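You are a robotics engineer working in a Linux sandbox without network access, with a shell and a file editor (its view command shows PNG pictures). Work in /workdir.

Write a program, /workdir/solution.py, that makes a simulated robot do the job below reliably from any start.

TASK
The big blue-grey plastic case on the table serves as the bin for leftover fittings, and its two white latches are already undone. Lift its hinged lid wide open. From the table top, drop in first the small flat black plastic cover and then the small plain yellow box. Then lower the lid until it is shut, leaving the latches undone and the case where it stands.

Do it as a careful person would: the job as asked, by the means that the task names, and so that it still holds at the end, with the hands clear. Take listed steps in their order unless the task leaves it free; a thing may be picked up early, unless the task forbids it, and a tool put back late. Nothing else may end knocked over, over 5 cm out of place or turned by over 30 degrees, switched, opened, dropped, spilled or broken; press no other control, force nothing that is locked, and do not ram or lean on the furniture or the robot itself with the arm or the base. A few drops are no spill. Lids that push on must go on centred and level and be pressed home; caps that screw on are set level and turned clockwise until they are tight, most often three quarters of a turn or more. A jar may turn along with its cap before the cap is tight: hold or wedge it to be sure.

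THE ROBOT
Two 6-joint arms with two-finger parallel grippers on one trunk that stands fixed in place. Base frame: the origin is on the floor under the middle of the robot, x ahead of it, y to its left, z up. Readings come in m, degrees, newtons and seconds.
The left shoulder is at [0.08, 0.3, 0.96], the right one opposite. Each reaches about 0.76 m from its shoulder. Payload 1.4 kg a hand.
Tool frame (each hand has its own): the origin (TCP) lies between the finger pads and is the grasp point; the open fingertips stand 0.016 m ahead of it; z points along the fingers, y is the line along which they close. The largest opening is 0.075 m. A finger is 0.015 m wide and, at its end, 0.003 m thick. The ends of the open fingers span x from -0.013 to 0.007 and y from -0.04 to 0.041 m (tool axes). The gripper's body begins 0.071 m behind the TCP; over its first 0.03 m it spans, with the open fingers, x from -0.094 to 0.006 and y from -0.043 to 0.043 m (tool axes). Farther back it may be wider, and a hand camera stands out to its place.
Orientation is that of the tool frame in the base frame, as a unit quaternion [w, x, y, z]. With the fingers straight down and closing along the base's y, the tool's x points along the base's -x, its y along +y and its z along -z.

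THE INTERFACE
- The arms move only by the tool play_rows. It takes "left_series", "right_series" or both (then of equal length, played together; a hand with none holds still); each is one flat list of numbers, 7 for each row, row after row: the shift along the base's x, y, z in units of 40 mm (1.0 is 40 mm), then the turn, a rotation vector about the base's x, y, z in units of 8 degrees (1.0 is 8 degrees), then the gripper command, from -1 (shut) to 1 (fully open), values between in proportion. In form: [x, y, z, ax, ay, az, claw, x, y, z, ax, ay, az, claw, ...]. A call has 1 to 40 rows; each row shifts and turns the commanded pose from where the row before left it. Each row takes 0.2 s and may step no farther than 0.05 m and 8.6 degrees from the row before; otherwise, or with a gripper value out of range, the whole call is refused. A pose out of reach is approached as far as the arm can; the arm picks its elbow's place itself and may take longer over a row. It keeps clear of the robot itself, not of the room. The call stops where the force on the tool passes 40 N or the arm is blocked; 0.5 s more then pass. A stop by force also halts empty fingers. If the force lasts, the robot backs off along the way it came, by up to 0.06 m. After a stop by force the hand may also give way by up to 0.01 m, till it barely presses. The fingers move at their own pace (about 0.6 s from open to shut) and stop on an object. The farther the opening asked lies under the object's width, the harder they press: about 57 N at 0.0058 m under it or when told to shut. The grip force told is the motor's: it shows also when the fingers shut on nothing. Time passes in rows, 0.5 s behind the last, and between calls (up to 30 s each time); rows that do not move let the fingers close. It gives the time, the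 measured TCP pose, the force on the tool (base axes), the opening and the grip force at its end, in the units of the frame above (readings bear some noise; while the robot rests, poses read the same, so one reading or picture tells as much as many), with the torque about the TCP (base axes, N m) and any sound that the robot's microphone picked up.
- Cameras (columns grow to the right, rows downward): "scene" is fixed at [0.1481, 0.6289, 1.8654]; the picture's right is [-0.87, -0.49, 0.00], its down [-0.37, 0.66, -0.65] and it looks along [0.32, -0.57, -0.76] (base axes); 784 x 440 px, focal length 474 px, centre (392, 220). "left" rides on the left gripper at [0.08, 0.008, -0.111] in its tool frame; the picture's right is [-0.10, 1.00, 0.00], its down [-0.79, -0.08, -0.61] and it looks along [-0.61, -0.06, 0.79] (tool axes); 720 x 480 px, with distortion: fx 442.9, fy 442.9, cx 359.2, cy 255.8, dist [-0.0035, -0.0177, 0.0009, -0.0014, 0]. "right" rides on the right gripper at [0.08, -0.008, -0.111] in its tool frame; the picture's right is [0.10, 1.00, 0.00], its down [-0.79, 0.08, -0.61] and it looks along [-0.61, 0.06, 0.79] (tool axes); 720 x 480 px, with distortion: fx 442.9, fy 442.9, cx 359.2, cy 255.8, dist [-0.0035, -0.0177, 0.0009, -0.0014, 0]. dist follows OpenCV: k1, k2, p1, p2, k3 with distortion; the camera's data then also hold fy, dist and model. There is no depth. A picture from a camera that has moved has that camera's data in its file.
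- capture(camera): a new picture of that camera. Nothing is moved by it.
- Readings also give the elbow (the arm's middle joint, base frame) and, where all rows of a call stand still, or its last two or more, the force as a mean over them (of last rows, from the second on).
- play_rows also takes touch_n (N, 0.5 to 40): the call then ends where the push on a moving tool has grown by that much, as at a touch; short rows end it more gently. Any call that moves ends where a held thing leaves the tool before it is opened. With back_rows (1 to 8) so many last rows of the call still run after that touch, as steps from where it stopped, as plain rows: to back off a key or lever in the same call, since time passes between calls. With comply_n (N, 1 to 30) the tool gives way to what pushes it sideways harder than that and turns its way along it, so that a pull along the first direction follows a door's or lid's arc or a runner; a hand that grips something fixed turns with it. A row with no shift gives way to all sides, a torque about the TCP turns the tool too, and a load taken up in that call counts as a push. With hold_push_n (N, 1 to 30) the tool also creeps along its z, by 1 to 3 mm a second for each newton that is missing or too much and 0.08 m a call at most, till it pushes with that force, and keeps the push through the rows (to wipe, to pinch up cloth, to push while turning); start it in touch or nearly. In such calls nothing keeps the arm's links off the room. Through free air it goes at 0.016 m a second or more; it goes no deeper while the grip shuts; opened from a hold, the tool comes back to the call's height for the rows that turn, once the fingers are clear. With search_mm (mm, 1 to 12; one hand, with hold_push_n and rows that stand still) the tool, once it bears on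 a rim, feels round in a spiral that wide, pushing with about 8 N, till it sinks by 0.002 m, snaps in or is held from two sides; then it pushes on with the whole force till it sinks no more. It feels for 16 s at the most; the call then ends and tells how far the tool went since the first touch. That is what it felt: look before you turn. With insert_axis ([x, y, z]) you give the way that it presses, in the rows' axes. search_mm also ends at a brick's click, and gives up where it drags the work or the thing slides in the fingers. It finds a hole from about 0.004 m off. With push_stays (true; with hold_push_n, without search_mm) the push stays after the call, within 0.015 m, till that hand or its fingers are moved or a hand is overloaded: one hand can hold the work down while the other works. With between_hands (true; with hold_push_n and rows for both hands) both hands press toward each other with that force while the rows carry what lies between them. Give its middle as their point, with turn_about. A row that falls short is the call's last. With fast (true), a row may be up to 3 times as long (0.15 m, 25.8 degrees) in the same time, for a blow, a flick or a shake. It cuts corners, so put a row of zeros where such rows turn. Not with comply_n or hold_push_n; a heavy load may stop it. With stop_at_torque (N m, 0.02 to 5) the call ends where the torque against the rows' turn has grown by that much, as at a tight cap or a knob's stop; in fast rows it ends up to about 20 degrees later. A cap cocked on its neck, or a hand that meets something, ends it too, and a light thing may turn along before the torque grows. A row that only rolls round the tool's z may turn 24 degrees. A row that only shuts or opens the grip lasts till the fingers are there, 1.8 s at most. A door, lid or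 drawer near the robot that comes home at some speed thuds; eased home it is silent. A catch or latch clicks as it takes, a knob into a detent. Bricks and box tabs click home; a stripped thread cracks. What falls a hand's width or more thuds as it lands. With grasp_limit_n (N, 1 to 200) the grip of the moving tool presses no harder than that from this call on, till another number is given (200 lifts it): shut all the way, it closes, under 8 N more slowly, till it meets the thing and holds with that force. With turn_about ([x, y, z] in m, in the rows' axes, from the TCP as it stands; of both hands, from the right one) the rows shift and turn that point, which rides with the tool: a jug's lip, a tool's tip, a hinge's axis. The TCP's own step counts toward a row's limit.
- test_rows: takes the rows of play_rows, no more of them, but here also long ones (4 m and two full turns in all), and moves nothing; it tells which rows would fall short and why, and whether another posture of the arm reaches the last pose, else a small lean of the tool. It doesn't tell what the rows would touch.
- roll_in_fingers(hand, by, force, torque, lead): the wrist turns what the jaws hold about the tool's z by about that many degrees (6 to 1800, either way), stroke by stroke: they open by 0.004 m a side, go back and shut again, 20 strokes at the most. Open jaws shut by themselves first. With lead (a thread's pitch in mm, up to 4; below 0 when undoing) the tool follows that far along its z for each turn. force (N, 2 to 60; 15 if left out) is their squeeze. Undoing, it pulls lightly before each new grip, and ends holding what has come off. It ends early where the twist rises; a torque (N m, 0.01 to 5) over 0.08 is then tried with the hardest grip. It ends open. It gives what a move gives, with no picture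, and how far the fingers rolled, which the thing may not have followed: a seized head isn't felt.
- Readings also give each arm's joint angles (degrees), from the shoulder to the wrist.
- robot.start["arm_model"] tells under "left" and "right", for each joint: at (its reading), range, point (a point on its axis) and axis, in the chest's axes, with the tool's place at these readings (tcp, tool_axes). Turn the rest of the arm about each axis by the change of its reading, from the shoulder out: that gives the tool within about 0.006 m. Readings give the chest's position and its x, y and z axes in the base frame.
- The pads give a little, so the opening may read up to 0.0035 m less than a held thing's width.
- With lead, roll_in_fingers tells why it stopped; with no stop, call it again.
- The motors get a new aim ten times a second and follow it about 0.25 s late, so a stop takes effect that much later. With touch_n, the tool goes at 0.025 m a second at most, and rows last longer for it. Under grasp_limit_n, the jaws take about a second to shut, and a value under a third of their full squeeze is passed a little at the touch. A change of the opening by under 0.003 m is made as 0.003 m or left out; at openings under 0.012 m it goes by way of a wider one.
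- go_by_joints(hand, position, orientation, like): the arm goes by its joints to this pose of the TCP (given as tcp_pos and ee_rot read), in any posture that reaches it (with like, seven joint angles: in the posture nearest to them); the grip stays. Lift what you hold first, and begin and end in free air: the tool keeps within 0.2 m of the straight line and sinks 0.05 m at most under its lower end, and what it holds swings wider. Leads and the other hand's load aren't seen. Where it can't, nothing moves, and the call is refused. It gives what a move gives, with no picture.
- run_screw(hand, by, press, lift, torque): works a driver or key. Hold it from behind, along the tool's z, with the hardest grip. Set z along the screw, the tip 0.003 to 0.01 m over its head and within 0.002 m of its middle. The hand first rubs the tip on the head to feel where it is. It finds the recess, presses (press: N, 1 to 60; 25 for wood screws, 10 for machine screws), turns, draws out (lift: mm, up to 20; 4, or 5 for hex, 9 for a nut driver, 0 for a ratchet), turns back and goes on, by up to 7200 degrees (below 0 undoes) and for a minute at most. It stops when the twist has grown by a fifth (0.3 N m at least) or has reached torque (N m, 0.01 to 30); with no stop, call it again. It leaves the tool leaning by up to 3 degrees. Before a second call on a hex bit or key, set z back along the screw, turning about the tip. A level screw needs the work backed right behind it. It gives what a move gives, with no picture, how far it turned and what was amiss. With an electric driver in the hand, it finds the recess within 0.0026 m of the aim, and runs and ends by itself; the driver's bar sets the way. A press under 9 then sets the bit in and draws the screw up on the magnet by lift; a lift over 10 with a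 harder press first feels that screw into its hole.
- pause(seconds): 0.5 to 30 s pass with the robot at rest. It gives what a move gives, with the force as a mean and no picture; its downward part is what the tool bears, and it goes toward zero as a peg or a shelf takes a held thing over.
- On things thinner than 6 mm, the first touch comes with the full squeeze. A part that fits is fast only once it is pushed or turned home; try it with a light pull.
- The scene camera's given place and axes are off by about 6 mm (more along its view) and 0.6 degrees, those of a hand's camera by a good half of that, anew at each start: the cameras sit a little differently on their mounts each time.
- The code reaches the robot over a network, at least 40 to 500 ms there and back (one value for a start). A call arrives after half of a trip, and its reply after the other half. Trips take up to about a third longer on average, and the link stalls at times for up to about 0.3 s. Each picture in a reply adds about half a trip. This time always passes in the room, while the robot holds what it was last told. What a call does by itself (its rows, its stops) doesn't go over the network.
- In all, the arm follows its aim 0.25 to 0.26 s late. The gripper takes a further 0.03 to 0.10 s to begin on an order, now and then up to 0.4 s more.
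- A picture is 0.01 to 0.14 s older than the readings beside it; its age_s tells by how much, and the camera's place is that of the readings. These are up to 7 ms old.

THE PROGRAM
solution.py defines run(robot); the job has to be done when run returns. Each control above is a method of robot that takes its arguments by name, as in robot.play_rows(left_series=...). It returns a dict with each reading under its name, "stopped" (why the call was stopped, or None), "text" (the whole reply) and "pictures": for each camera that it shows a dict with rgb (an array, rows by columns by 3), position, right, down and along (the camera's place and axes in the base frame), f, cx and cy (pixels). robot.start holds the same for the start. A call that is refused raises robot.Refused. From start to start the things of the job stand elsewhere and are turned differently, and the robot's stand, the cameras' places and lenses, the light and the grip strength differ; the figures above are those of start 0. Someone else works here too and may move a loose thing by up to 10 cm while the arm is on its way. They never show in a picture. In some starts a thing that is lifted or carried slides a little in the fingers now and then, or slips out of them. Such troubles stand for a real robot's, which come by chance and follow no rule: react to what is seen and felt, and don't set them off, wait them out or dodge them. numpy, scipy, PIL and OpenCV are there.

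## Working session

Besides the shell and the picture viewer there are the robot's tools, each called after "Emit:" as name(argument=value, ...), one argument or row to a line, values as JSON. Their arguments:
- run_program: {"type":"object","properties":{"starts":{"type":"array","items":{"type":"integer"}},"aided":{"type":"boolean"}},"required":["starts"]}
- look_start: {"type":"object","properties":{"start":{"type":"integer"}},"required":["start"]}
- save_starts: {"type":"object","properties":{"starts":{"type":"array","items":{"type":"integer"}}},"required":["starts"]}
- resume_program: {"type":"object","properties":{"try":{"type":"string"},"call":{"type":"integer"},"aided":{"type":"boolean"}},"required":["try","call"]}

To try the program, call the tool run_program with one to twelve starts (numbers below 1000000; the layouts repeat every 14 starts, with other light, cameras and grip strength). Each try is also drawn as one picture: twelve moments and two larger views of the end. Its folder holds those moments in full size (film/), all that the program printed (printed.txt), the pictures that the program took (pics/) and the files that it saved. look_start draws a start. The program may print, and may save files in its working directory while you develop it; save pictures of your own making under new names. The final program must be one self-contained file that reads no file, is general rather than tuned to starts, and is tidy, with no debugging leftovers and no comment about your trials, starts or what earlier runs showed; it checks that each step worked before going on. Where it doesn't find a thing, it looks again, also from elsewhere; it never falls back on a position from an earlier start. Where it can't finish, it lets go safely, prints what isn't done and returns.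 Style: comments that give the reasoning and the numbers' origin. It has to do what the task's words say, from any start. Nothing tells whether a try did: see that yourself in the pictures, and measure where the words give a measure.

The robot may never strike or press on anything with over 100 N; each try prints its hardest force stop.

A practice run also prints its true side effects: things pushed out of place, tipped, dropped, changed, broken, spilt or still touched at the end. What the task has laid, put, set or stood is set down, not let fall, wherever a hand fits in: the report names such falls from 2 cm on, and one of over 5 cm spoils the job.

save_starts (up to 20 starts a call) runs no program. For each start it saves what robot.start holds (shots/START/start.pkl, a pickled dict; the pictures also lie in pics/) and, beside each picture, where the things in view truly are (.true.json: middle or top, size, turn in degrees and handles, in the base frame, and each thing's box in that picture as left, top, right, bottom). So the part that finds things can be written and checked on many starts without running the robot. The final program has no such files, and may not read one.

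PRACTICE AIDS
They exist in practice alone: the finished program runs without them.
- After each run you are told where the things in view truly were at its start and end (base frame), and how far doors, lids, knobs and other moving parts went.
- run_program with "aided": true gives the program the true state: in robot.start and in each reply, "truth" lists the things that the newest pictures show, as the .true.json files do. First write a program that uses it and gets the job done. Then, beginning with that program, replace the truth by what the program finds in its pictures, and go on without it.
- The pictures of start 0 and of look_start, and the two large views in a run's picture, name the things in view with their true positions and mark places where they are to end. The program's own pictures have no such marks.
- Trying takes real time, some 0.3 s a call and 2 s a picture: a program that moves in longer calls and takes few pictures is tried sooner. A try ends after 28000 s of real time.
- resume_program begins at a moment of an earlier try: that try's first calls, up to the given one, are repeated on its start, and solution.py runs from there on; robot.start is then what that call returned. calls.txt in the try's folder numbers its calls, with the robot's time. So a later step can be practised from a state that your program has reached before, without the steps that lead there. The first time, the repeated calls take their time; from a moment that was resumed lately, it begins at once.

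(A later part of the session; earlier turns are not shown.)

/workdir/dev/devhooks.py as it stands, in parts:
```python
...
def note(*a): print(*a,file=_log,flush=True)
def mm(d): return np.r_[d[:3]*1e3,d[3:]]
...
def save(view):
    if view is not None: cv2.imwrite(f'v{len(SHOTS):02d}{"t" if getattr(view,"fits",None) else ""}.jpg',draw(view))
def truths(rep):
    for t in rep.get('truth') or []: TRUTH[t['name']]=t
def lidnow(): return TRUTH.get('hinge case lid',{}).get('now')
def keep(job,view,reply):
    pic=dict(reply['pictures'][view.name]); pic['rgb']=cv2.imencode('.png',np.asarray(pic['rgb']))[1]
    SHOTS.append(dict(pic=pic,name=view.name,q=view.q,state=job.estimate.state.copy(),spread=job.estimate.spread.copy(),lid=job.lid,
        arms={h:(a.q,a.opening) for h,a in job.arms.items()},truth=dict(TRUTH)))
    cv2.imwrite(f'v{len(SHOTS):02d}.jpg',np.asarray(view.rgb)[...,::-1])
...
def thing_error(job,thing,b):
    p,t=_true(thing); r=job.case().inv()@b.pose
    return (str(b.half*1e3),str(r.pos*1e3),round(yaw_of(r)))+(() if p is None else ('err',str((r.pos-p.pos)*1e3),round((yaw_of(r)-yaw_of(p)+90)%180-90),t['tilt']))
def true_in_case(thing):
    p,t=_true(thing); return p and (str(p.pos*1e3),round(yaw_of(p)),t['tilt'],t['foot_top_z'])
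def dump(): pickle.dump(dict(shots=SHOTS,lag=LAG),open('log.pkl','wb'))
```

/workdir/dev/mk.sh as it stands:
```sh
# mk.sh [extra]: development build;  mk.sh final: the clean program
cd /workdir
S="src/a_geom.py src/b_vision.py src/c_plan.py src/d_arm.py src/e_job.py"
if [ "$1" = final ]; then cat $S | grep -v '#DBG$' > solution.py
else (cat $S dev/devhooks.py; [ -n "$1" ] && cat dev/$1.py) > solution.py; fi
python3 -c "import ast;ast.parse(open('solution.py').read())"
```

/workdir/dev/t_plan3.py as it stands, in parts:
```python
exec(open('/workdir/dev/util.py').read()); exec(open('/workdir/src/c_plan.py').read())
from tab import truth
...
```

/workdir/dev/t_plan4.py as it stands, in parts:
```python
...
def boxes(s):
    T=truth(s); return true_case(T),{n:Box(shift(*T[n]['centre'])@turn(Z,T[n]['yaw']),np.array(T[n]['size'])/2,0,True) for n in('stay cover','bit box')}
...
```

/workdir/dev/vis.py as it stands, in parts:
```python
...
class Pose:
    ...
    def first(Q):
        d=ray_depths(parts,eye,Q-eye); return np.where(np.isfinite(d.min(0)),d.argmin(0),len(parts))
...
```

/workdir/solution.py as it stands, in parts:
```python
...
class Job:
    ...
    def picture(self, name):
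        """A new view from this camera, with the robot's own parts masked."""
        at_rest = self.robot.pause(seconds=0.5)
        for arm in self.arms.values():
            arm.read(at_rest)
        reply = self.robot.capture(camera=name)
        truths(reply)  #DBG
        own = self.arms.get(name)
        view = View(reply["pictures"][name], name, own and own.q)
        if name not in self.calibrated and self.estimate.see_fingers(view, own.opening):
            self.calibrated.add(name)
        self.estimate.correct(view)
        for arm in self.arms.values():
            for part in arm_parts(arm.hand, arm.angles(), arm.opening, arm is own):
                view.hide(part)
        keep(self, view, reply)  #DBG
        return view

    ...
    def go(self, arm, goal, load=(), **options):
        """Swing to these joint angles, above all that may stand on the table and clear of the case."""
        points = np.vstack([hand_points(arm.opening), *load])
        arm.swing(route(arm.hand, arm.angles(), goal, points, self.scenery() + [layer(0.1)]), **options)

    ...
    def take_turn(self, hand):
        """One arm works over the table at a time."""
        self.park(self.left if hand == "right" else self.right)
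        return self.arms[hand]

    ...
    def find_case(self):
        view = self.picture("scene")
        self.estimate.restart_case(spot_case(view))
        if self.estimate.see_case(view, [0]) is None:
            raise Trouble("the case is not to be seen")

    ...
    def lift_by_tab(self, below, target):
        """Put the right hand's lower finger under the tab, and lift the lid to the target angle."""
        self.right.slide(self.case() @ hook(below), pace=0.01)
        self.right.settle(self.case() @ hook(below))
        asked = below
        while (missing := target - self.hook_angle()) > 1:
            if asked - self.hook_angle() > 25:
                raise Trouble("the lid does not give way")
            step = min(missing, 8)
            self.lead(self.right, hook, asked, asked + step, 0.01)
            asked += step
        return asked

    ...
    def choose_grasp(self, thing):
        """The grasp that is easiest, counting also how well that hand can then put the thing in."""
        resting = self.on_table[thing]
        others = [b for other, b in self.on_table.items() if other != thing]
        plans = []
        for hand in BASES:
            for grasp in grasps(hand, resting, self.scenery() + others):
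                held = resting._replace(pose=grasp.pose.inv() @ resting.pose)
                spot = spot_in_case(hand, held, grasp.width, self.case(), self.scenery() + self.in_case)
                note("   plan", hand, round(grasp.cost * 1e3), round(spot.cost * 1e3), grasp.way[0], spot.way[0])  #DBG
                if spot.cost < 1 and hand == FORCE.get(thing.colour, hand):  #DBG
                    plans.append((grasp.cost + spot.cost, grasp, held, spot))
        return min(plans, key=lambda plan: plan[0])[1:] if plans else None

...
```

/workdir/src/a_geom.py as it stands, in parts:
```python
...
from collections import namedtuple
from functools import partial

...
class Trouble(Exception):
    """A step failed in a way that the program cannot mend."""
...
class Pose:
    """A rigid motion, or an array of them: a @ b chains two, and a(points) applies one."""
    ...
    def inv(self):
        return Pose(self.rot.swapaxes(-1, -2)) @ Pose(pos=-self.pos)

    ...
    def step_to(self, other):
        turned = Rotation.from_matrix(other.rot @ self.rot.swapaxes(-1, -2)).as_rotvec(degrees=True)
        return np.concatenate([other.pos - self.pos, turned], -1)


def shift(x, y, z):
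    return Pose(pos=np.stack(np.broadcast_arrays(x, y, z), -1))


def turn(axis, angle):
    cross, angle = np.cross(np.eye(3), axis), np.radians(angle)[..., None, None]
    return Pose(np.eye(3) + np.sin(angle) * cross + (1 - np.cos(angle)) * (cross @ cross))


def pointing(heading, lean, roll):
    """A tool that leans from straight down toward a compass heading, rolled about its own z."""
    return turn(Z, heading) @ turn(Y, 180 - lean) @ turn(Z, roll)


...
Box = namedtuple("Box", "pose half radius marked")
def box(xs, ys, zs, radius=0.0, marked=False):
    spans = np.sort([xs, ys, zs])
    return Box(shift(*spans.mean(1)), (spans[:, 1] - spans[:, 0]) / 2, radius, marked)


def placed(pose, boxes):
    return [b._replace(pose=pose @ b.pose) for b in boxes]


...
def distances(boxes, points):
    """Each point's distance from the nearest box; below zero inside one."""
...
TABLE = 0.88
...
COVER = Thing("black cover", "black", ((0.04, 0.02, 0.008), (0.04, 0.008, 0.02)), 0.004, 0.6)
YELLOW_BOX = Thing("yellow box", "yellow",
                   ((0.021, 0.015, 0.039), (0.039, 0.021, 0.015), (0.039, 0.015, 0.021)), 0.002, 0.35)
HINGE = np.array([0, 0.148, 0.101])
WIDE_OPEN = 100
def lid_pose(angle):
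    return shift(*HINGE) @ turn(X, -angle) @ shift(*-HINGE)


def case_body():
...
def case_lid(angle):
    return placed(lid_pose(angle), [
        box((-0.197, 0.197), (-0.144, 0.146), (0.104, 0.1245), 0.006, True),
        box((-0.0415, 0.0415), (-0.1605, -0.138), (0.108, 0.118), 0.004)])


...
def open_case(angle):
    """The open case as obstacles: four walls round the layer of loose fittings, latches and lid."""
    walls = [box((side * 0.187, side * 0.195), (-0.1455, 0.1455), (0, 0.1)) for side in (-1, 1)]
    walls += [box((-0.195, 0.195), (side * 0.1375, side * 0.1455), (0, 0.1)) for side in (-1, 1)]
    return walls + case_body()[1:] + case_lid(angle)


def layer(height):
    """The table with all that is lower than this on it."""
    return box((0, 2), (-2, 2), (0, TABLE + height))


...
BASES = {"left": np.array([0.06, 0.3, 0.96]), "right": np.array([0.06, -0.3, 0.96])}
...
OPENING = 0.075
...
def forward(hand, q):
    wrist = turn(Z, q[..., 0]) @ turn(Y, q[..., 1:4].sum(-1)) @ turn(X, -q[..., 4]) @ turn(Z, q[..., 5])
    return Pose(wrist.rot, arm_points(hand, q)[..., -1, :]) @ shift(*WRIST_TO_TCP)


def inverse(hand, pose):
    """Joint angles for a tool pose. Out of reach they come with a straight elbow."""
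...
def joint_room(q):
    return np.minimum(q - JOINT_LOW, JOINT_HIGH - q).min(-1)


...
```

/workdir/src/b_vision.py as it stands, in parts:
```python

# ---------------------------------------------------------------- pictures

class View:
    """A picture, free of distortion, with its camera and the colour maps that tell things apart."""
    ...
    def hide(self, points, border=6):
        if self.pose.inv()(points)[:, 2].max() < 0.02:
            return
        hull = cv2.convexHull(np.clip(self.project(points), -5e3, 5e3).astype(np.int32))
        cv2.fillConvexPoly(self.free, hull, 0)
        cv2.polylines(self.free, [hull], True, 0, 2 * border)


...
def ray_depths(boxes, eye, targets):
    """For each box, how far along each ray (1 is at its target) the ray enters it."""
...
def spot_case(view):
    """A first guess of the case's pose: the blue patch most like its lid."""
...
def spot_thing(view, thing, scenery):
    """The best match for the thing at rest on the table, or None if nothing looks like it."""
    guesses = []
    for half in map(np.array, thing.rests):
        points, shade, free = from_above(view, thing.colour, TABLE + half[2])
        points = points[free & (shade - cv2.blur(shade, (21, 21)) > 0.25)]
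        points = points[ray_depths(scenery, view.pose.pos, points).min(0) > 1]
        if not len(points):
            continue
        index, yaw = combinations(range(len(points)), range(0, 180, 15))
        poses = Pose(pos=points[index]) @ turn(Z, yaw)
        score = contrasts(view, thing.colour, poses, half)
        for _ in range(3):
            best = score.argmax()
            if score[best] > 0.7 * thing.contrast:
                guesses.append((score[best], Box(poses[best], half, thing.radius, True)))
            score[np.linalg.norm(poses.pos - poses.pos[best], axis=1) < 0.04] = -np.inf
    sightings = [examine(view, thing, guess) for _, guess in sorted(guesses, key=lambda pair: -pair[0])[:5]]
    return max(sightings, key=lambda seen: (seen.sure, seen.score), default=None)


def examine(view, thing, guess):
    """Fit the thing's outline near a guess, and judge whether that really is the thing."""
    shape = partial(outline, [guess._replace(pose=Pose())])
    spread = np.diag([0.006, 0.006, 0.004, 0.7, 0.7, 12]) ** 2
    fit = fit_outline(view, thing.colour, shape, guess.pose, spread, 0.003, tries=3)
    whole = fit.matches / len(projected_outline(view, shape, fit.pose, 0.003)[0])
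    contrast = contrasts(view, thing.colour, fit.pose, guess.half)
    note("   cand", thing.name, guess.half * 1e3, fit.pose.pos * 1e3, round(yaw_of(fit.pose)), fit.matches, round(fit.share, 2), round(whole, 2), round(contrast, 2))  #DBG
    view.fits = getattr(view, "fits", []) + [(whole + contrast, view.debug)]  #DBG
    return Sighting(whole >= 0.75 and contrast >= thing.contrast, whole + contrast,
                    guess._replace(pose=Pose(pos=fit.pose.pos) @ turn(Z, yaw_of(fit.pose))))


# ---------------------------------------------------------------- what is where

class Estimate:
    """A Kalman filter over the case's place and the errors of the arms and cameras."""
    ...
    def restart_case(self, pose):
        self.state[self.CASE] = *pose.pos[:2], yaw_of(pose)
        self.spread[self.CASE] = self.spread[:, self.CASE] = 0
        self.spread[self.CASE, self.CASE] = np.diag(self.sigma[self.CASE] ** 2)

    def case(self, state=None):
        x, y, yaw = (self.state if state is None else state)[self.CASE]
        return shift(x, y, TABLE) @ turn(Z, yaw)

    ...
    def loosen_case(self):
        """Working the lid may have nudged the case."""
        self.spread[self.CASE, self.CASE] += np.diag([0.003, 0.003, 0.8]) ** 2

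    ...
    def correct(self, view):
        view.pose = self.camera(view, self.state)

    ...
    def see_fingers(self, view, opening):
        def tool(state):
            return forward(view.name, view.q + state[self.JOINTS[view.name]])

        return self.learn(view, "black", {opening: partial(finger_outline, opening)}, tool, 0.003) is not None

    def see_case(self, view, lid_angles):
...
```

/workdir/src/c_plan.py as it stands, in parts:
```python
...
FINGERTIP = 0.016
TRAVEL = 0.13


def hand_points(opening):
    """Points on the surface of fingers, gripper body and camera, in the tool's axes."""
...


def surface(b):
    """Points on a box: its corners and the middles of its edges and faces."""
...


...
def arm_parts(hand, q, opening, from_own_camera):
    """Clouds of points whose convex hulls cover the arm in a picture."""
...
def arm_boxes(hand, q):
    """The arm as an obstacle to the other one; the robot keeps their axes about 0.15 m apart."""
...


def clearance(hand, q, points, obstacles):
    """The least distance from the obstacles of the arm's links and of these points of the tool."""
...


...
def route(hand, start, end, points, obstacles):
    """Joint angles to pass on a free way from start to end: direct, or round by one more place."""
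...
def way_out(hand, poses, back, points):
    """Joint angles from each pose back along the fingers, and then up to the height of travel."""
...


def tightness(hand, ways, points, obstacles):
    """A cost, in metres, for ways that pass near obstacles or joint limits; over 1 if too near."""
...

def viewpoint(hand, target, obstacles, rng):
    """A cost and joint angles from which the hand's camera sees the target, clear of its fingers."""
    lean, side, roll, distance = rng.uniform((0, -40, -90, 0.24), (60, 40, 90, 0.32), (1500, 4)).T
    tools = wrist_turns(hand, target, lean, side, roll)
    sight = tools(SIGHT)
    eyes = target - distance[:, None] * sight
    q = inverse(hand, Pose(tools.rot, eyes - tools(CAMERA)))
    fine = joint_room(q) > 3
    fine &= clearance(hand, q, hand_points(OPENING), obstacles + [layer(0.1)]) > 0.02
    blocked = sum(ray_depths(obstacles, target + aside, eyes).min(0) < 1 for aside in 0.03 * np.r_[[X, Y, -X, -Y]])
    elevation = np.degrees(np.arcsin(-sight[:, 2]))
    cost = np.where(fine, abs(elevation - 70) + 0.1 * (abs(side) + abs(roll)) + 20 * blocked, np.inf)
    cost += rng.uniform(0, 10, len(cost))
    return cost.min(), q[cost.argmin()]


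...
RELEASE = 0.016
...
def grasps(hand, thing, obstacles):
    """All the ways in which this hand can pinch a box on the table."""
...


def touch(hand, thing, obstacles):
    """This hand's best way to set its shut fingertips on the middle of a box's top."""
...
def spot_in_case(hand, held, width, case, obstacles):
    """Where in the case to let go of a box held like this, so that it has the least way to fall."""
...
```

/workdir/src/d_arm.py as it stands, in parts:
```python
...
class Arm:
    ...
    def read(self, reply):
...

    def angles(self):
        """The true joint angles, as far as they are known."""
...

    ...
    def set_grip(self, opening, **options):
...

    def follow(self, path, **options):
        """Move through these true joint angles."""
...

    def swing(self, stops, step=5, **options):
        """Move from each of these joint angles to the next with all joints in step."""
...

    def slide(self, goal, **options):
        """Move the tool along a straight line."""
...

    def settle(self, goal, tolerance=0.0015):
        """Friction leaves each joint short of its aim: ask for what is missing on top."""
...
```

```bash
cd /workdir; cp src/e_job.py old/e_job_v1.py; cat > src/e_job.py <<'EOF'


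# ---------------------------------------------------------------- the job

def hook(angle, out=0.0):
    tip = lid_pose(angle)((-0.015, -0.151 - out, 0.108))
    return Pose(pos=tip) @ pointing(85, 76, 90) @ shift(0.001, OPENING / 2, -FINGERTIP)


def cage(angle, out=0.0):
    return lid_pose(angle) @ shift(-0.1665 - out, -0.072, 0.114) @ pointing(5, 90, 90)


def arc(start, end):
    return np.linspace(start, end, int(abs(end - start) / 2) + 2)[1:]


HANDOVER = 24
LID_ANGLES = (*range(0, 90, 10), 88, 92, 95, 98, 100)
PARKED = {"left": np.array([35, -15, 85, 80, 0, 0]), "right": np.array([-35, -15, 85, 80, 0, 0])}
OVERVIEWS = {"left": [shift(-0.26, -0.05, 0.22) @ pointing(0, 40, 0),
                      shift(-0.27, -0.12, 0.2) @ pointing(15, 35, 0),
                      shift(-0.3, -0.02, 0.27) @ pointing(-10, 35, 0)],
             "right": [shift(0.03, -0.42, 0.19) @ pointing(80, 25, 0),
                       shift(0.06, -0.33, 0.22) @ pointing(85, 20, 0),
                       shift(-0.05, -0.36, 0.25) @ pointing(65, 25, 0)]}
SEARCH = [(0.03, -0.29), (-0.05, -0.23), (0.15, -0.25), (-0.03, -0.38), (-0.15, -0.28), (0.27, -0.2),
          (0.12, -0.35), (-0.26, -0.12), (0.29, -0.05)]
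SQUEEZE = 12
PULL = 0.035


class Job:
    def __init__(self, robot):
        self.robot, self.estimate = robot, Estimate()
        self.arms = {hand: Arm(robot, self.estimate, hand) for hand in BASES}
        self.left, self.right = self.arms["left"], self.arms["right"]
        self.case = self.estimate.case
        self.lid = 0
        self.bearer = None
        self.calibrated = {"scene"}
        self.on_table, self.in_case = {}, []
        self.rng = np.random.default_rng(0)

    # ---- seeing

    def picture(self, name):
        """A new view from this camera, with the robot's own parts masked."""
        at_rest = self.robot.pause(seconds=0.5)
        for arm in self.arms.values():
            arm.read(at_rest)
        reply = self.robot.capture(camera=name)
        truths(reply)  #DBG
        own = self.arms.get(name)
        view = View(reply["pictures"][name], name, own and own.q)
        if name not in self.calibrated and self.estimate.see_fingers(view, own.opening):
            self.calibrated.add(name)
        self.estimate.correct(view)
        for arm in self.arms.values():
            for part in arm_parts(arm.hand, arm.angles(), arm.opening, arm is own):
                view.hide(part)
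        keep(self, view, reply)  #DBG
        return view

    def sees_case(self, view, lid_angles=None):
        """Whether the view shows the case with its lid at one of these angles; if so, note which."""
        before = view.name != "scene" and self.case().inv() @ self.arms[view.name].pose()  #DBG
        angle = self.estimate.see_case(view, [self.lid] if lid_angles is None else lid_angles)
        note("LOOK", len(SHOTS), view.name, "seen", angle, "true", lidnow(), before and mm(before.step_to(self.case().inv() @ self.arms[view.name].pose()))); save(view)  #DBG
        if angle is not None:
            self.lid = angle
        return angle is not None

    def survey(self, arm, lid_angles=None):
        """See the case with this hand's camera, from other places if need be."""
        for pose in OVERVIEWS[arm.hand]:
            self.go_by_case(arm, pose)
            if self.sees_case(self.picture(arm.hand), lid_angles):
                return
        raise Trouble(f"the {arm.hand} hand's camera does not make out the case")

    def measure_lid(self):
        """Find how far the lid is open, with both hands away from it."""
        self.estimate.loosen_case()
        self.park(self.left)
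        self.park(self.right)
        if not self.sees_case(self.picture("scene"), LID_ANGLES):
            self.survey(self.left, LID_ANGLES)

    # ---- getting about

    def scenery(self):
        return placed(self.case(), open_case(self.lid) if self.lid > 80 else case_body() + case_lid(self.lid))

    def other(self, arm):
        return self.left if arm is self.right else self.right

    def go(self, arm, goal, load=(), **options):
        """Swing to these joint angles, above all that may stand on the table and clear of the case."""
        points = np.vstack([hand_points(max(arm.opening, arm.grip)), *load])
        obstacles = self.scenery() + [layer(0.1)] + arm_boxes(self.other(arm).hand, self.other(arm).q)
        arm.swing(route(arm.hand, arm.angles(), goal, points, obstacles), **options)

    def go_by_case(self, arm, pose):
        arm.grip = OPENING
        self.go(arm, inverse(arm.hand, self.case() @ pose))

    def park(self, arm):
        if abs(arm.angles() - PARKED[arm.hand]).max() > 10:
            self.go(arm, PARKED[arm.hand])

    def take_turn(self, hand):
        """One arm works over the table at a time."""
        self.park(self.other(self.arms[hand]))
        return self.arms[hand]

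    def find_case(self):
        for arm in self.arms.values():
            arm.slide(shift(0, 0, 0.1) @ arm.pose())
            arm.swing([PARKED[arm.hand]])
        for name in ("scene", "right", "left", "scene"):
            if name in self.arms:
                self.arms[name].swing([PARKED[name] * (-0.7, 1, 1, 1, 1, 1)])
            view = self.picture(name)
            self.estimate.restart_case(spot_case(view))
            seen = self.sees_case(view)
            if name in self.arms:
                self.arms[name].swing([PARKED[name]])
            if seen:
                return
        raise Trouble("the case is not to be seen")

    # ---- the lid

    def hook_angle(self):
        _, v, z = (self.case().inv() @ self.right.pose())((0, -OPENING / 2, FINGERTIP)) - HINGE
        return np.degrees(np.arctan2(z, -v)) - 1.3

    def lead(self, arm, hold, start, end, pace):
        arm.follow(inverse(arm.hand, self.case() @ hold(arc(start, end))), pace=pace)
        note("lead", arm.hand, hold.__name__, round(start, 1), round(end, 1), mm((self.case() @ hold(end)).step_to(arm.pose())), arm.force, "hook", round(self.hook_angle(), 1))  #DBG

    def lift_by_tab(self, lid_angles):
        """Put the right hand's lower finger under the tab and lift the lid to the handover.

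        Returns the angle that the arm had to be asked for to get there."""
        right = self.right
        self.go_by_case(right, hook(max(self.lid, 8), 0.1))
        seen = 0
        for below, out in ((-1, 0.075), (1.5, 0.035)):
            right.slide(self.case() @ hook(self.lid - below, out))
            seen += self.sees_case(self.picture("right"), lid_angles)
        if not seen:
            raise Trouble("the lid's tab is not to be made out")
        asked = self.lid - 2.1
        right.slide(self.case() @ hook(asked), pace=0.01)
        right.settle(self.case() @ hook(asked))
        while (missing := HANDOVER - self.hook_angle()) > 1:
            if asked - self.hook_angle() > 25:
                self.lower_hook(asked, self.lid)
                raise Trouble("the lid does not give way")
            step = min(missing, 8)
            self.lead(right, hook, asked, asked + step, 0.01)
            asked += step
        return asked

    def lower_hook(self, start, end):
        """Lower the right hand until its finger is free of the tab at the end angle; draw it out."""
        self.lead(self.right, hook, start, end + 6, 0.01)
        self.lead(self.right, hook, end + 6, end - 2.1, 0.005)
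        self.right.settle(self.case() @ hook(end - 2.1), 0.003)
        self.right.slide(self.case() @ hook(end - 1.5, 0.04), pace=0.015)
        self.right.slide(self.case() @ hook(max(end, 4), 0.09))

    def enter_cage(self):
        """Put the left fingers round the lid's edge, and feel with a light pinch that it is there."""
        left = self.left
        left.slide(self.case() @ cage(self.lid), pace=0.015)
        left.set_grip(0, grasp_limit_n=5)
        found = 0.014 < left.opening < 0.036
        note("CAGE", left.opening, left.force)  #DBG
        left.set_grip(0.042)
        if not found:
            self.leave_cage(self.lid)
        return found

    def leave_cage(self, angle):
        self.left.set_grip(OPENING)
        self.left.slide(self.case() @ cage(angle, 0.09))

    def raise_from_shut(self):
        """Lift the lid by its tab and hand it over to the left hand; False if that fails."""
        self.survey(self.right)
        self.survey(self.left)
        self.go_by_case(self.left, cage(HANDOVER, 0.08))
        self.sees_case(self.picture("left"))
        asked = self.lift_by_tab([0])
        self.lid = self.hook_angle()
        self.sees_case(self.picture("left"), [0, *self.lid + np.arange(-6, 5, 2)])
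        if self.lid == 0 or not self.enter_cage():
            self.lower_hook(asked, 0)
            return False
        handover, self.lid = self.lid, self.lid + 10
        self.lead(self.left, cage, handover, self.lid, 0.01)
        self.lead(self.right, hook, asked, handover - 4, 0.01)
        self.right.slide(self.case() @ hook(handover - 4, 0.08))
        return True

    def reach_lid(self):
        """Take a lid that stands open into the left hand; False if that fails."""
        self.park(self.right)
        self.survey(self.left, np.minimum(self.lid + np.arange(-4, 5, 2), WIDE_OPEN))
        self.go_by_case(self.left, cage(self.lid, 0.08))
        return self.enter_cage()

    def open_lid(self):
        for _ in range(3):
            if self.raise_from_shut() if self.lid < HANDOVER else self.reach_lid():
                self.lead(self.left, cage, self.lid, WIDE_OPEN - 1, 0.015)
                self.lid = WIDE_OPEN - 1
                self.leave_cage(self.lid)
            self.measure_lid()
            if self.lid > 90:
                return
        raise Trouble("the lid does not stay open")

    def lower_from_open(self):
        """Lower the lid with the left hand, take it over by its tab and ease it home."""
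        self.survey(self.right)
        if not self.reach_lid():
            return
        self.lead(self.left, cage, self.lid, HANDOVER, 0.015)
        self.left.set_grip(OPENING)
        self.lid = HANDOVER - 6
        self.estimate.loosen_case()
        asked = self.lift_by_tab(self.lid + np.arange(-3, 4))
        self.leave_cage(HANDOVER)
        self.lower_hook(asked, 0)
        self.lid = 0

    def press_lid(self):
        """Press the lid home with the back of the right hand's lower finger."""
        on_top = self.case() @ shift(0, 0.03, 0.022) @ hook(0)
        self.go(self.right, inverse("right", shift(0, 0, 0.06) @ on_top))
        self.right.slide(shift(0, 0, -0.05) @ on_top, pace=0.01)
        note("PRESS", mm(on_top.step_to(self.right.pose())), self.right.force)  #DBG
        self.right.slide(shift(0, 0, 0.06) @ on_top)

    def shut_lid(self):
        for _ in range(4):
            if self.lid > HANDOVER:
                self.lower_from_open()
            else:
                self.press_lid()
            self.measure_lid()
            if self.lid < HANDOVER:
                self.survey(self.right, [0, 1, 2, 4, 7, 10, 15, 20])
                self.park(self.right)
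            if self.lid == 0:
                return
        raise Trouble("the lid does not shut")

    # ---- the two things

    def look_at(self, target):
        """A view of this point from whichever hand sees it best, or None if neither can."""
        options = {hand: viewpoint(hand, target, self.scenery(), arm_boxes(self.other(arm).hand, PARKED[self.other(arm).hand]), self.rng)
                   for hand, arm in self.arms.items()}
        hand = min(options, key=lambda hand: options[hand][0])
        if options[hand][0] == np.inf:
            return None
        arm = self.take_turn(hand)
        arm.grip = OPENING
        self.go(arm, options[hand][1])
        view = self.picture(hand)
        self.sees_case(view)
        return view

    def find(self, thing, near=None):
        """Note where the thing rests on the table; False if it is nowhere to be seen."""
        places = [] if near is None else [near]
        places += [self.case()((u, v, 0.02)) for u, v in SEARCH]
        visited = []
        while places and len(visited) < 24:
            place = places.pop(0)
            if any(np.linalg.norm(place - other) < 0.02 for other in visited):
                continue
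            visited.append(place)
            view = self.look_at(place)
            seen = view and spot_thing(view, thing, self.scenery())
            note("FIND", thing.name, place * 1e3, seen and (seen.sure, thing_error(self, thing, seen.box))); save(view)  #DBG
            if seen and seen.sure:
                self.on_table[thing] = seen.box
                return True
            if seen:
                places.insert(0, seen.box.pose.pos)
        return False

    def around(self, thing):
        """What a hand has to keep clear of when it reaches for this thing."""
        return self.scenery() + [b for other, b in self.on_table.items() if other != thing]

    def choose_grasp(self, thing):
        """The grasp that is easiest, counting also how well that hand can then put the thing in."""
        plans = []
        for hand in BASES:
            for grasp in grasps(hand, self.on_table[thing], self.around(thing)):
                spot = spot_in_case(hand, grasp.held, grasp.width, self.case(), self.scenery() + self.in_case)
                note("   plan", hand, round(grasp.cost * 1e3), round(spot.cost * 1e3), grasp.way[0], spot.way[0])  #DBG
                if spot.cost < 1:
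                    plans.append((grasp, spot))
        return min(plans, key=lambda plan: plan[0].cost + plan[1].cost, default=(None, None))

    def reach(self, thing, grasp):
        """Bring the fingers to the thing. Returns the pose there, or None if it has moved."""
        arm, resting = self.take_turn(grasp.hand), self.on_table[thing]
        arm.grip = grasp.opening
        self.go(arm, grasp.way[-1])
        arm.swing(grasp.way[-2:1:-1], 3)
        view = self.picture(arm.hand)
        seen = examine(view, thing, resting, 0.01)
        moved = resting.pose.step_to(seen.box.pose)
        note("PRE", seen.sure, mm(moved), thing_error(self, thing, seen.box)); save(view)  #DBG
        if not seen.sure or np.linalg.norm(moved[:3]) > 0.02 or abs(moved[5]) > 12:
            arm.swing(grasp.way[3:], 3)
            return None
        goal = seen.box.pose @ resting.pose.inv() @ grasp.pose
        arm.slide(goal @ shift(0, 0, -0.025), pace=0.015)
        arm.slide(goal @ shift(0, 0, -0.008), pace=0.01)
        arm.settle(goal @ shift(0, 0, -0.008), 0.002)
        arm.settle(goal)
        return goal

    def pull_clear(self, thing):
        """Drag a flat thing out from what hems it in, under the shut fingertips."""
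        resting, obstacles = self.on_table[thing], self.around(thing)
        pulls = PULL * turn(Z, np.arange(0, 360, 15))(X)
        pull = pulls[distances(obstacles, resting.pose.pos + 0.07 * Z + pulls).argmax()]
        plan = min((touch(hand, resting, obstacles) for hand in BASES), key=lambda plan: plan.cost)
        if plan.cost > 1:
            return
        arm, goal = self.arms[plan.hand], self.reach(thing, plan)
        if goal is None:
            return
        pressing = shift(0, 0, -0.015) @ goal
        arm.slide(pressing, pace=0.005)
        note("PUSHING", mm(goal.step_to(arm.pose())), arm.force); self.picture(arm.hand)  #DBG
        for part in np.arange(0.5, 2, 0.15):
            arm.follow([inverse(arm.hand, shift(*part * pull) @ pressing)], pace=0.005)
            note("PULL", part, mm(goal.step_to(arm.pose())), arm.force)  #DBG
            if (arm.pose().pos - goal.pos) @ pull > 0.9 * PULL**2:
                break
        self.picture(arm.hand); note("PULLED", true_in_case(thing))  #DBG
        self.lift(arm, hand_points(0), obstacles)

    def lift(self, arm, points, obstacles):
        """Rise to the height of travel: directly if that is free, else back along the fingers first."""
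        ways = [way_out(arm.hand, arm.pose(), back, points) for back in (0, 0.03, 0.06)]
        costs = tightness(arm.hand, np.array(ways), points, obstacles) + (0, 0.005, 0.01)
        arm.swing(ways[costs.argmin()][1:], 3, pace=0.025)

    def carry(self, thing, grasp, spot):
        """Take the thing from where the fingers are round it into the case, and let go of it there."""
        arm, load = self.arms[grasp.hand], surface(grasp.held)
        arm.set_grip(0, grasp_limit_n=SQUEEZE)
        note("GRIP", arm.opening, grasp.width, arm.force)  #DBG
        legs = (lambda: self.lift(arm, np.r_[hand_points(grasp.width), load], self.around(thing)),
                lambda: self.go(arm, spot.way[-1], [load], step=3, pace=0.025),
                lambda: arm.swing(spot.way[-2::-1], 2, pace=0.015))
        with suppress(Stopped):
            for leg in legs:
                if abs(arm.opening - grasp.width) < 0.007:
                    leg()
        last_place = (arm.pose() @ grasp.held.pose).pos
        self.picture(arm.hand); note("PUT", self.case().inv()(last_place) * 1e3, mm(forward(arm.hand, spot.way[0]).step_to(arm.pose())), arm.opening, arm.force, true_in_case(thing))  #DBG
        arm.set_grip(grasp.width + RELEASE)
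        self.lift(arm, hand_points(arm.grip), self.around(thing))
        return last_place

    def stow(self, thing):
        near = self.on_table[thing].pose.pos if thing in self.on_table else None
        over_case, pulls = False, 0
        for _ in range(10):
            if not self.find(thing, near):
                break
            over_case, resting = False, self.on_table[thing]
            near = resting.pose.pos
            grasp, spot = self.choose_grasp(thing)
            if (grasp is None or grasp.cost > 0.04) and resting.half[2] < 0.025 and pulls < 2:
                pulls += 1
                self.pull_clear(thing)
                continue
            if grasp is None:
                raise Trouble(f"no hand can get round the {thing.name}")
            if self.reach(thing, grasp) is None:
                continue
            near = self.carry(thing, grasp, spot) * (1, 1, 0) + (TABLE + 0.02) * Z
            over_case = (abs(self.case().inv()(near)[:2]) < (0.187, 0.137)).all()
            if over_case:
                view = self.look_at(near)
                note("LIES", true_in_case(thing), view and lies_in_case(view, thing, self.case()))  #DBG
                break
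        if not over_case:
            raise Trouble(f"the {thing.name} could not be found and held")
        del self.on_table[thing]
        self.in_case.append(Box(Pose(pos=near), np.array([0.035, 0.035, 0.02]), 0, False))


def run(robot):
    job = Job(robot)
    try:
        job.find_case()
        job.open_lid()
        job.find(YELLOW_BOX)
        job.stow(COVER)
        job.stow(YELLOW_BOX)
        job.shut_lid()
    finally:
        dump()  #DBG
EOF
python3 - <<'EOF'
p='/workdir/src/c_plan.py'; s=open(p).read()
s=s.replace('def viewpoint(hand, target, obstacles, rng):','def viewpoint(hand, target, scenery, other_arm, rng):')
s=s.replace('hand_points(OPENING), obstacles + [layer(0.1)]) > 0.02','hand_points(OPENING), scenery + other_arm + [layer(0.1)]) > 0.02')
s=s.replace('ray_depths(obstacles, target + aside','ray_depths(scenery, target + aside')
open(p,'w').write(s)
p='/workdir/src/b_vision.py'; s=open(p).read()
s=s.replace('def examine(view, thing, guess):','def examine(view, thing, guess, doubt):').replace('examine(view, thing, guess) for','examine(view, thing, guess, 0.006) for')
s=s.replace('np.diag([0.006, 0.006, 0.004, 0.7, 0.7, 12])','np.diag([doubt, doubt, 0.004, 0.7, 0.7, 12])').replace('spread, 0.003, tries=3)','spread, 0.003)')
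s=s.replace('''# ---------------------------------------------------------------- what is where''','''def lies_in_case(view, thing, case):
    return None


# ---------------------------------------------------------------- what is where''')
open(p,'w').write(s)
p='/workdir/src/a_geom.py'; s=open(p).read()
s=s.replace('from functools import partial','from contextlib import suppress\nfrom functools import partial')
open(p,'w').write(s)
EOF
cat > dev/t_over.py <<'EOF'
__name__='x'; exec(open('/workdir/dev/t_plan4.py').read())
exec(open('/workdir/src/e_job.py').read().split('class Job')[0])
for s in (0,1,10,3):
    C,B=boxes(s); print(s)
    for h in BASES:
        o='left' if h=='right' else 'right'
        for p in OVERVIEWS[h]:
            q=inverse(h,C@p); print('  ',h,q.round(),round(joint_room(q)),[round(1e3*clearance(h,q,hand_points(OPENING),ob)) for ob in (placed(C,open_case(98)),[layer(.1)],arm_boxes(o,PARKED[o]))])
    ql=inverse('left',C@cage(24,.08)); ql2=inverse('left',C@cage(24))
    print('  hook vs left',[round(1e3*clearance('right',inverse('right',C@p),hand_points(OPENING),arm_boxes('left',q))) for p,q in((hook(8,.1),ql),(hook(18,.1),ql2),(OVERVIEWS['right'][0],ql2))])
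    print('  press',joint_room(inverse('right',C@shift(0,0.03,0.022+np.array([.06,0,-.05]))@hook(0))))
print(forward('left',PARKED['left']).pos*1e3)
EOF
python3 dev/t_over.py
```

```text
0
   left [-19. -20.  85.  75.  -7.   9.] 24 [119, 103, 353]
   left [-42. -18.  86.  80.  15. -23.] 19 [104, 83, 278]
   left [ -6. -13.  64.  99. -19.  29.] 0 [164, 153, 372]
   right [  2.   6.  64.  93.  18. -46.] 6 [228, 73, 375]
   right [ 12.  43.   0. 122.  14. -41.] -23 [163, 97, 387]
   right [ 22.   5.  50. 100.   5. -12.] -1 [194, 133, 355]
  hook vs left [147, 99, 200]
  press [33. 33. 33.]
1
   left [ -5. -21.  86.  78. -16.  20.] 21 [119, 103, 373]
   left [-30. -24.  90.  80.   9. -13.] 19 [104, 83, 318]
   left [  9. -11.  62. 105. -26.  43.] -6 [164, 153, 364]
   right [ 11.   7.  63.  90.  16. -37.] 9 [228, 73, 368]
   right [ 19.  44.   0. 120.  12. -35.] -22 [163, 92, 365]
   right [ 31.  11.  44. 101.   2.  -4.] -2 [194, 133, 314]
  hook vs left [147, 99, 200]
  press [31. 31. 31.]
10
   left [ 10. -20.  84.  83. -24.  32.] 16 [119, 103, 358]
   left [-15. -28.  92.  81.   0.  -0.] 18 [104, 83, 359]
   left [ 23.  -6.  57. 111. -31.  58.] -12 [164, 153, 367]
   right [ 19.   9.  61.  88.  12. -28.] 11 [228, 73, 358]
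   right [ 25.  45.   0. 117.  10. -28.] -22 [164, 84, 343]
   right [ 38.  19.  33. 103.  -1.   3.] -4 [194, 133, 273]
  hook vs left [147, 99, 200]
  press [29.4 29.4 29.4]
3
   left [ -4. -11.  79.  75. -16.  21.] 24 [119, 103, 371]
   left [-24. -15.  85.  76.   5.  -7.] 23 [104, 83, 348]
   left [  7.  -1.  53. 102. -25.  41.] -3 [164, 153, 374]
   right [  9.  19.  48.  94.  16. -38.] 5 [228, 73, 373]
   right [ 17.  47.   0. 117.  12. -37.] -22 [166, 69, 375]
   right [ 27.  24.  25. 106.   4.  -8.] -7 [194, 133, 338]
  hook vs left [147, 99, 200]
  press [31.9 31.9 31.9]
[ 281.6  455.2 1071.1]
```

```bash
cd /workdir; python3 - <<'EOF'
p='/workdir/src/e_job.py'; s=open(p).read()
a=s.index('OVERVIEWS = '); b=s.index('SEARCH = ')
s=s[:a]+'''OVERVIEW = {"left": shift(-0.26, -0.05, 0.22) @ pointing(0, 40, 0),
            "right": shift(0.03, -0.42, 0.19) @ pointing(80, 25, 0)}
'''+s[b:]
a=s.index('        for pose in OVERVIEWS'); b=s.index('        raise Trouble(f"the {arm.hand} hand\'s camera')
s=s[:a]+'''        self.go_by_case(arm, OVERVIEW[arm.hand])
        if self.sees_case(self.picture(arm.hand), lid_angles):
            return
        for u in (-0.12, 0, -0.19):
            view = self.look_at(self.case()((u, -0.14, 0.11)), [arm.hand])
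            if view and self.sees_case(view, lid_angles):
                return
'''+s[b:]
a=s.index('    def look_at('); b=s.index('    def find(')
s=s[:a]+s[b:]
s=s.replace('''    def survey(''','''    def look_at(self, target, hands=BASES):
        """A view of this point from whichever of these hands sees it best, or None if none can."""
        options = {hand: viewpoint(hand, target, self.scenery(), self.rng) for hand in hands}
        hand = min(options, key=lambda hand: options[hand][0])
        if options[hand][0] == np.inf:
            return None
        arm = self.take_turn(hand)
        arm.grip = OPENING
        self.go(arm, options[hand][1])
        return self.picture(hand)

    def survey(''')
s=s.replace('''            view = self.look_at(place)
            seen = view and spot_thing(view, thing, self.scenery())
''','''            view = self.look_at(place)
            if view is None:
                continue
            self.sees_case(view)
            seen = spot_thing(view, thing, self.scenery())
''')
s=s.replace('''PARKED = {"left": np.array([35, -15, 85, 80, 0, 0]), "right": np.array([-35, -15, 85, 80, 0, 0])}\n''','')
a=s.index('    def other('); b=s.index('    def go(')
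s=s[:a]+s[b:]
s=s.replace('arm_boxes(self.other(arm).hand, self.other(arm).q)','arm_boxes(OTHER[arm.hand], self.arms[OTHER[arm.hand]].q)').replace('self.park(self.other(self.arms[hand]))','self.park(self.arms[OTHER[hand]])')
open(p,'w').write(s)
p='/workdir/src/c_plan.py'; s=open(p).read()
s=s.replace('def viewpoint(hand, target, scenery, other_arm, rng):','def viewpoint(hand, target, scenery, rng):')
s=s.replace('''    fine &= clearance(hand, q, hand_points(OPENING), scenery + other_arm + [layer(0.1)]) > 0.02''','''    obstacles = scenery + [layer(0.1)] + arm_boxes(OTHER[hand], PARKED[OTHER[hand]])
    fine &= clearance(hand, q, hand_points(OPENING), obstacles) > 0.02''')
s=s.replace('TRAVEL = 0.13\n','TRAVEL = 0.13\nPARKED = {"left": np.array([35, -15, 85, 80, 0, 0]), "right": np.array([-35, -15, 85, 80, 0, 0])}\nOTHER = {"left": "right", "right": "left"}\n')
open(p,'w').write(s)
EOF
bash dev/mk.sh
```

```text
(no output)
```

Emit:
run_program(
  starts=[5,10],
  aided=true,
)

```text
start 5: the program ran to its end; ended at 418 s after 178 calls; force stops 0; side effects: none; picture: runs/009_start5/film.png
truly, at the start (base frame, m): hinge case lid middle [0.57, 0.109, 0.994], turned to -0.0 degrees (shut 0.0, open 100.0); stay cover middle [0.553, -0.163, 0.888], turned -30.0 degrees; hinge case middle [0.57, 0.11, 0.93], turned -30.0 degrees; bit box middle [0.41, -0.06, 0.919], turned -180.0 degrees; hinge case right latch middle [0.574, -0.103, 0.952], turned to 80.0 degrees (shut 0.0, open 80.0); hinge case left latch middle [0.384, 0.007, 0.952], turned to 80.0 degrees (shut 0.0, open 80.0); socket parts drawer middle [0.524, 0.107, 0.749], slid to 0.0 (shut 0.0, open 0.372); pipe bender lever middle [0.532, 0.542, 0.945], turned to 0.0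 degrees (shut 0.0, open 100.0); last length of the pipe in the bender middle [0.58, 0.524, 0.92], turned to 0.0 degrees (shut 0.0, open 30.0); breakers drawer middle [0.524, 0.562, 0.749], slid to 0.0 (shut 0.0, open 0.372); insulating tape middle [0.79, -0.11, 0.889], turned -90.0 degrees; pipe bender roller middle [0.556, 0.66, 0.92], turned to 0.0 degrees (shut 0.0, open 360.0)
truly, at the end (base frame, m): hinge case lid middle [0.57, 0.109, 0.994], turned to -0.0 degrees (shut 0.0, open 100.0); stay cover middle [0.532, 0.187, 0.901], turned 157.0 degrees; hinge case middle [0.57, 0.11, 0.93], turned -30.0 degrees; bit box middle [0.647, 0.13, 0.9], turned 130.0 degrees; pipe bender lever middle [0.532, 0.542, 0.945], turned to 0.0 degrees (shut 0.0, open 100.0); last length of the pipe in the bender middle [0.58, 0.524, 0.92], turned to 0.0 degrees (shut 0.0, open 30.0); cup hinge middle [0.509, 0.252, 0.895], turned -36.0 degrees; pipe bender roller middle [0.556, 0.66, 0.92], turned to 0.0 degrees (shut 0.0, open 360.0); cup hinge middle [0.464, 0.174, 0.895], turned -28.0 degrees; breakers drawer middle [0.524, 0.562, 0.749], slid to 0.0 (shut 0.0, open 0.372); cup hinge middle [0.419, 0.096, 0.895], turned -29.0 degrees; cup hinge middle [0.612, 0.192, 0.895], turned -24.0 degrees
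truly, parts that move: hinge case lid turns from 0 (shut) to 100 (open) degrees: -0 at the start, -0 to 96.9 on the way, -0 at the end; hinge case right latch turns from 0 (shut) to 80 (open) degrees: 80 at the start, 80 to 80 on the way, 80 at the end; hinge case left latch turns from 0 (shut) to 80 (open) degrees: 80 at the start, 80 to 80 on the way, 80 at the end; socket parts drawer slides from 0 (shut) to 372 (open) mm: 0 at the start, 0 to 0 on the way, 0 at the end; pipe bender lever turns from 0 (shut) to 100 (open) degrees: 0 at the start, 0 to 0 on the way, 0 at the end; last length of the pipe in the bender turns from 0 (shut) to 30 (open) degrees: 0 at the start, 0 to 0 on the way, 0 at the end; breakers drawer slides from 0 (shut) to 372 (open) mm: 0 at the start, 0 to 0 on the way, 0 at the end; pipe bender roller turns from 0 (shut) to 360 (open) degrees: 0 at the start, 0 to 0 on the way, 0 at the end

start 10: the program ran to its end; ended at 324 s after 141 calls; force stops 0; side effects: none; picture: runs/009_start10/film.png
truly, at the start (base frame, m): hinge case lid middle [0.57, 0.209, 0.994], turned to -0.0 degrees (shut 0.0, open 100.0); stay cover middle [0.481, -0.072, 0.888], turned 144.0 degrees; hinge case middle [0.57, 0.21, 0.93], turned -30.0 degrees; bit box middle [0.41, 0.04, 0.919], turned -180.0 degrees; hinge case left latch middle [0.384, 0.107, 0.952], turned to 80.0 degrees (shut 0.0, open 80.0); socket parts drawer middle [0.524, 0.207, 0.749], slid to 0.0 (shut 0.0, open 0.372); hinge case right latch middle [0.574, -0.003, 0.952], turned to 80.0 degrees (shut 0.0, open 80.0); pipe bender lever middle [0.532, 0.642, 0.945], turned to 0.0 degrees (shut 0.0, open 100.0); small wall unit middle [0.41, -0.63, 0.725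], turned -90.0 degrees; last length of the pipe in the bender middle [0.58, 0.624, 0.92], turned to 0.0 degrees (shut 0.0, open 30.0); breakers drawer middle [0.524, 0.662, 0.749], slid to 0.0 (shut 0.0, open 0.372)
truly, at the end (base frame, m): hinge case lid middle [0.57, 0.209, 0.994], turned to -0.0 degrees (shut 0.0, open 100.0); stay cover middle [0.545, 0.273, 0.909], turned -160.0 degrees; hinge case middle [0.57, 0.21, 0.93], turned -30.0 degrees; bit box middle [0.692, 0.106, 0.924], turned -44.0 degrees; cup hinge middle [0.509, 0.352, 0.895], turned -36.0 degrees; cup hinge middle [0.464, 0.274, 0.895], turned -29.0 degrees; cup hinge middle [0.419, 0.196, 0.895], turned -29.0 degrees; pipe bender lever middle [0.532, 0.642, 0.945], turned to 0.0 degrees (shut 0.0, open 100.0); last length of the pipe in the bender middle [0.58, 0.624, 0.92], turned to 0.0 degrees (shut 0.0, open 30.0); hinge case left latch middle [0.384, 0.108, 0.952], turned to 80.0 degrees (shut 0.0, open 80.0); cup hinge middle [0.613, 0.291, 0.895], turned -24.0 degrees; cup hinge middle [0.568, 0.215, 0.895], turned -35.0 degrees; small wall unit middle [0.41, -0.63, 0.725], turned -90.0 degrees; cup hinge middle [0.522, 0.135, 0.895], turned -32.0 degrees; pipe bender roller middle [0.556, 0.76, 0.92], turned to 0.0 degrees (shut 0.0, open 360.0)
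truly, parts that move: hinge case lid turns from 0 (shut) to 100 (open) degrees: -0 at the start, -0 to 100 on the way, -0 at the end; hinge case left latch turns from 0 (shut) to 80 (open) degrees: 80 at the start, 80 to 80 on the way, 80 at the end; socket parts drawer slides from 0 (shut) to 372 (open) mm: 0 at the start, 0 to 0 on the way, 0 at the end; hinge case right latch turns from 0 (shut) to 80 (open) degrees: 80 at the start, 80 to 80 on the way, 80 at the end; pipe bender lever turns from 0 (shut) to 100 (open) degrees: 0 at the start, 0 to 0 on the way, 0 at the end; last length of the pipe in the bender turns from 0 (shut) to 30 (open) degrees: 0 at the start, 0 to 0 on the way, 0 at the end; breakers drawer slides from 0 (shut) to 372 (open) mm: 0 at the start, 0 to 0 on the way, 0 at the end; pipe bender roller turns from 0 (shut) to 360 (open) degrees: 0 at the start, 0 to 0 on the way, 0 at the end
```

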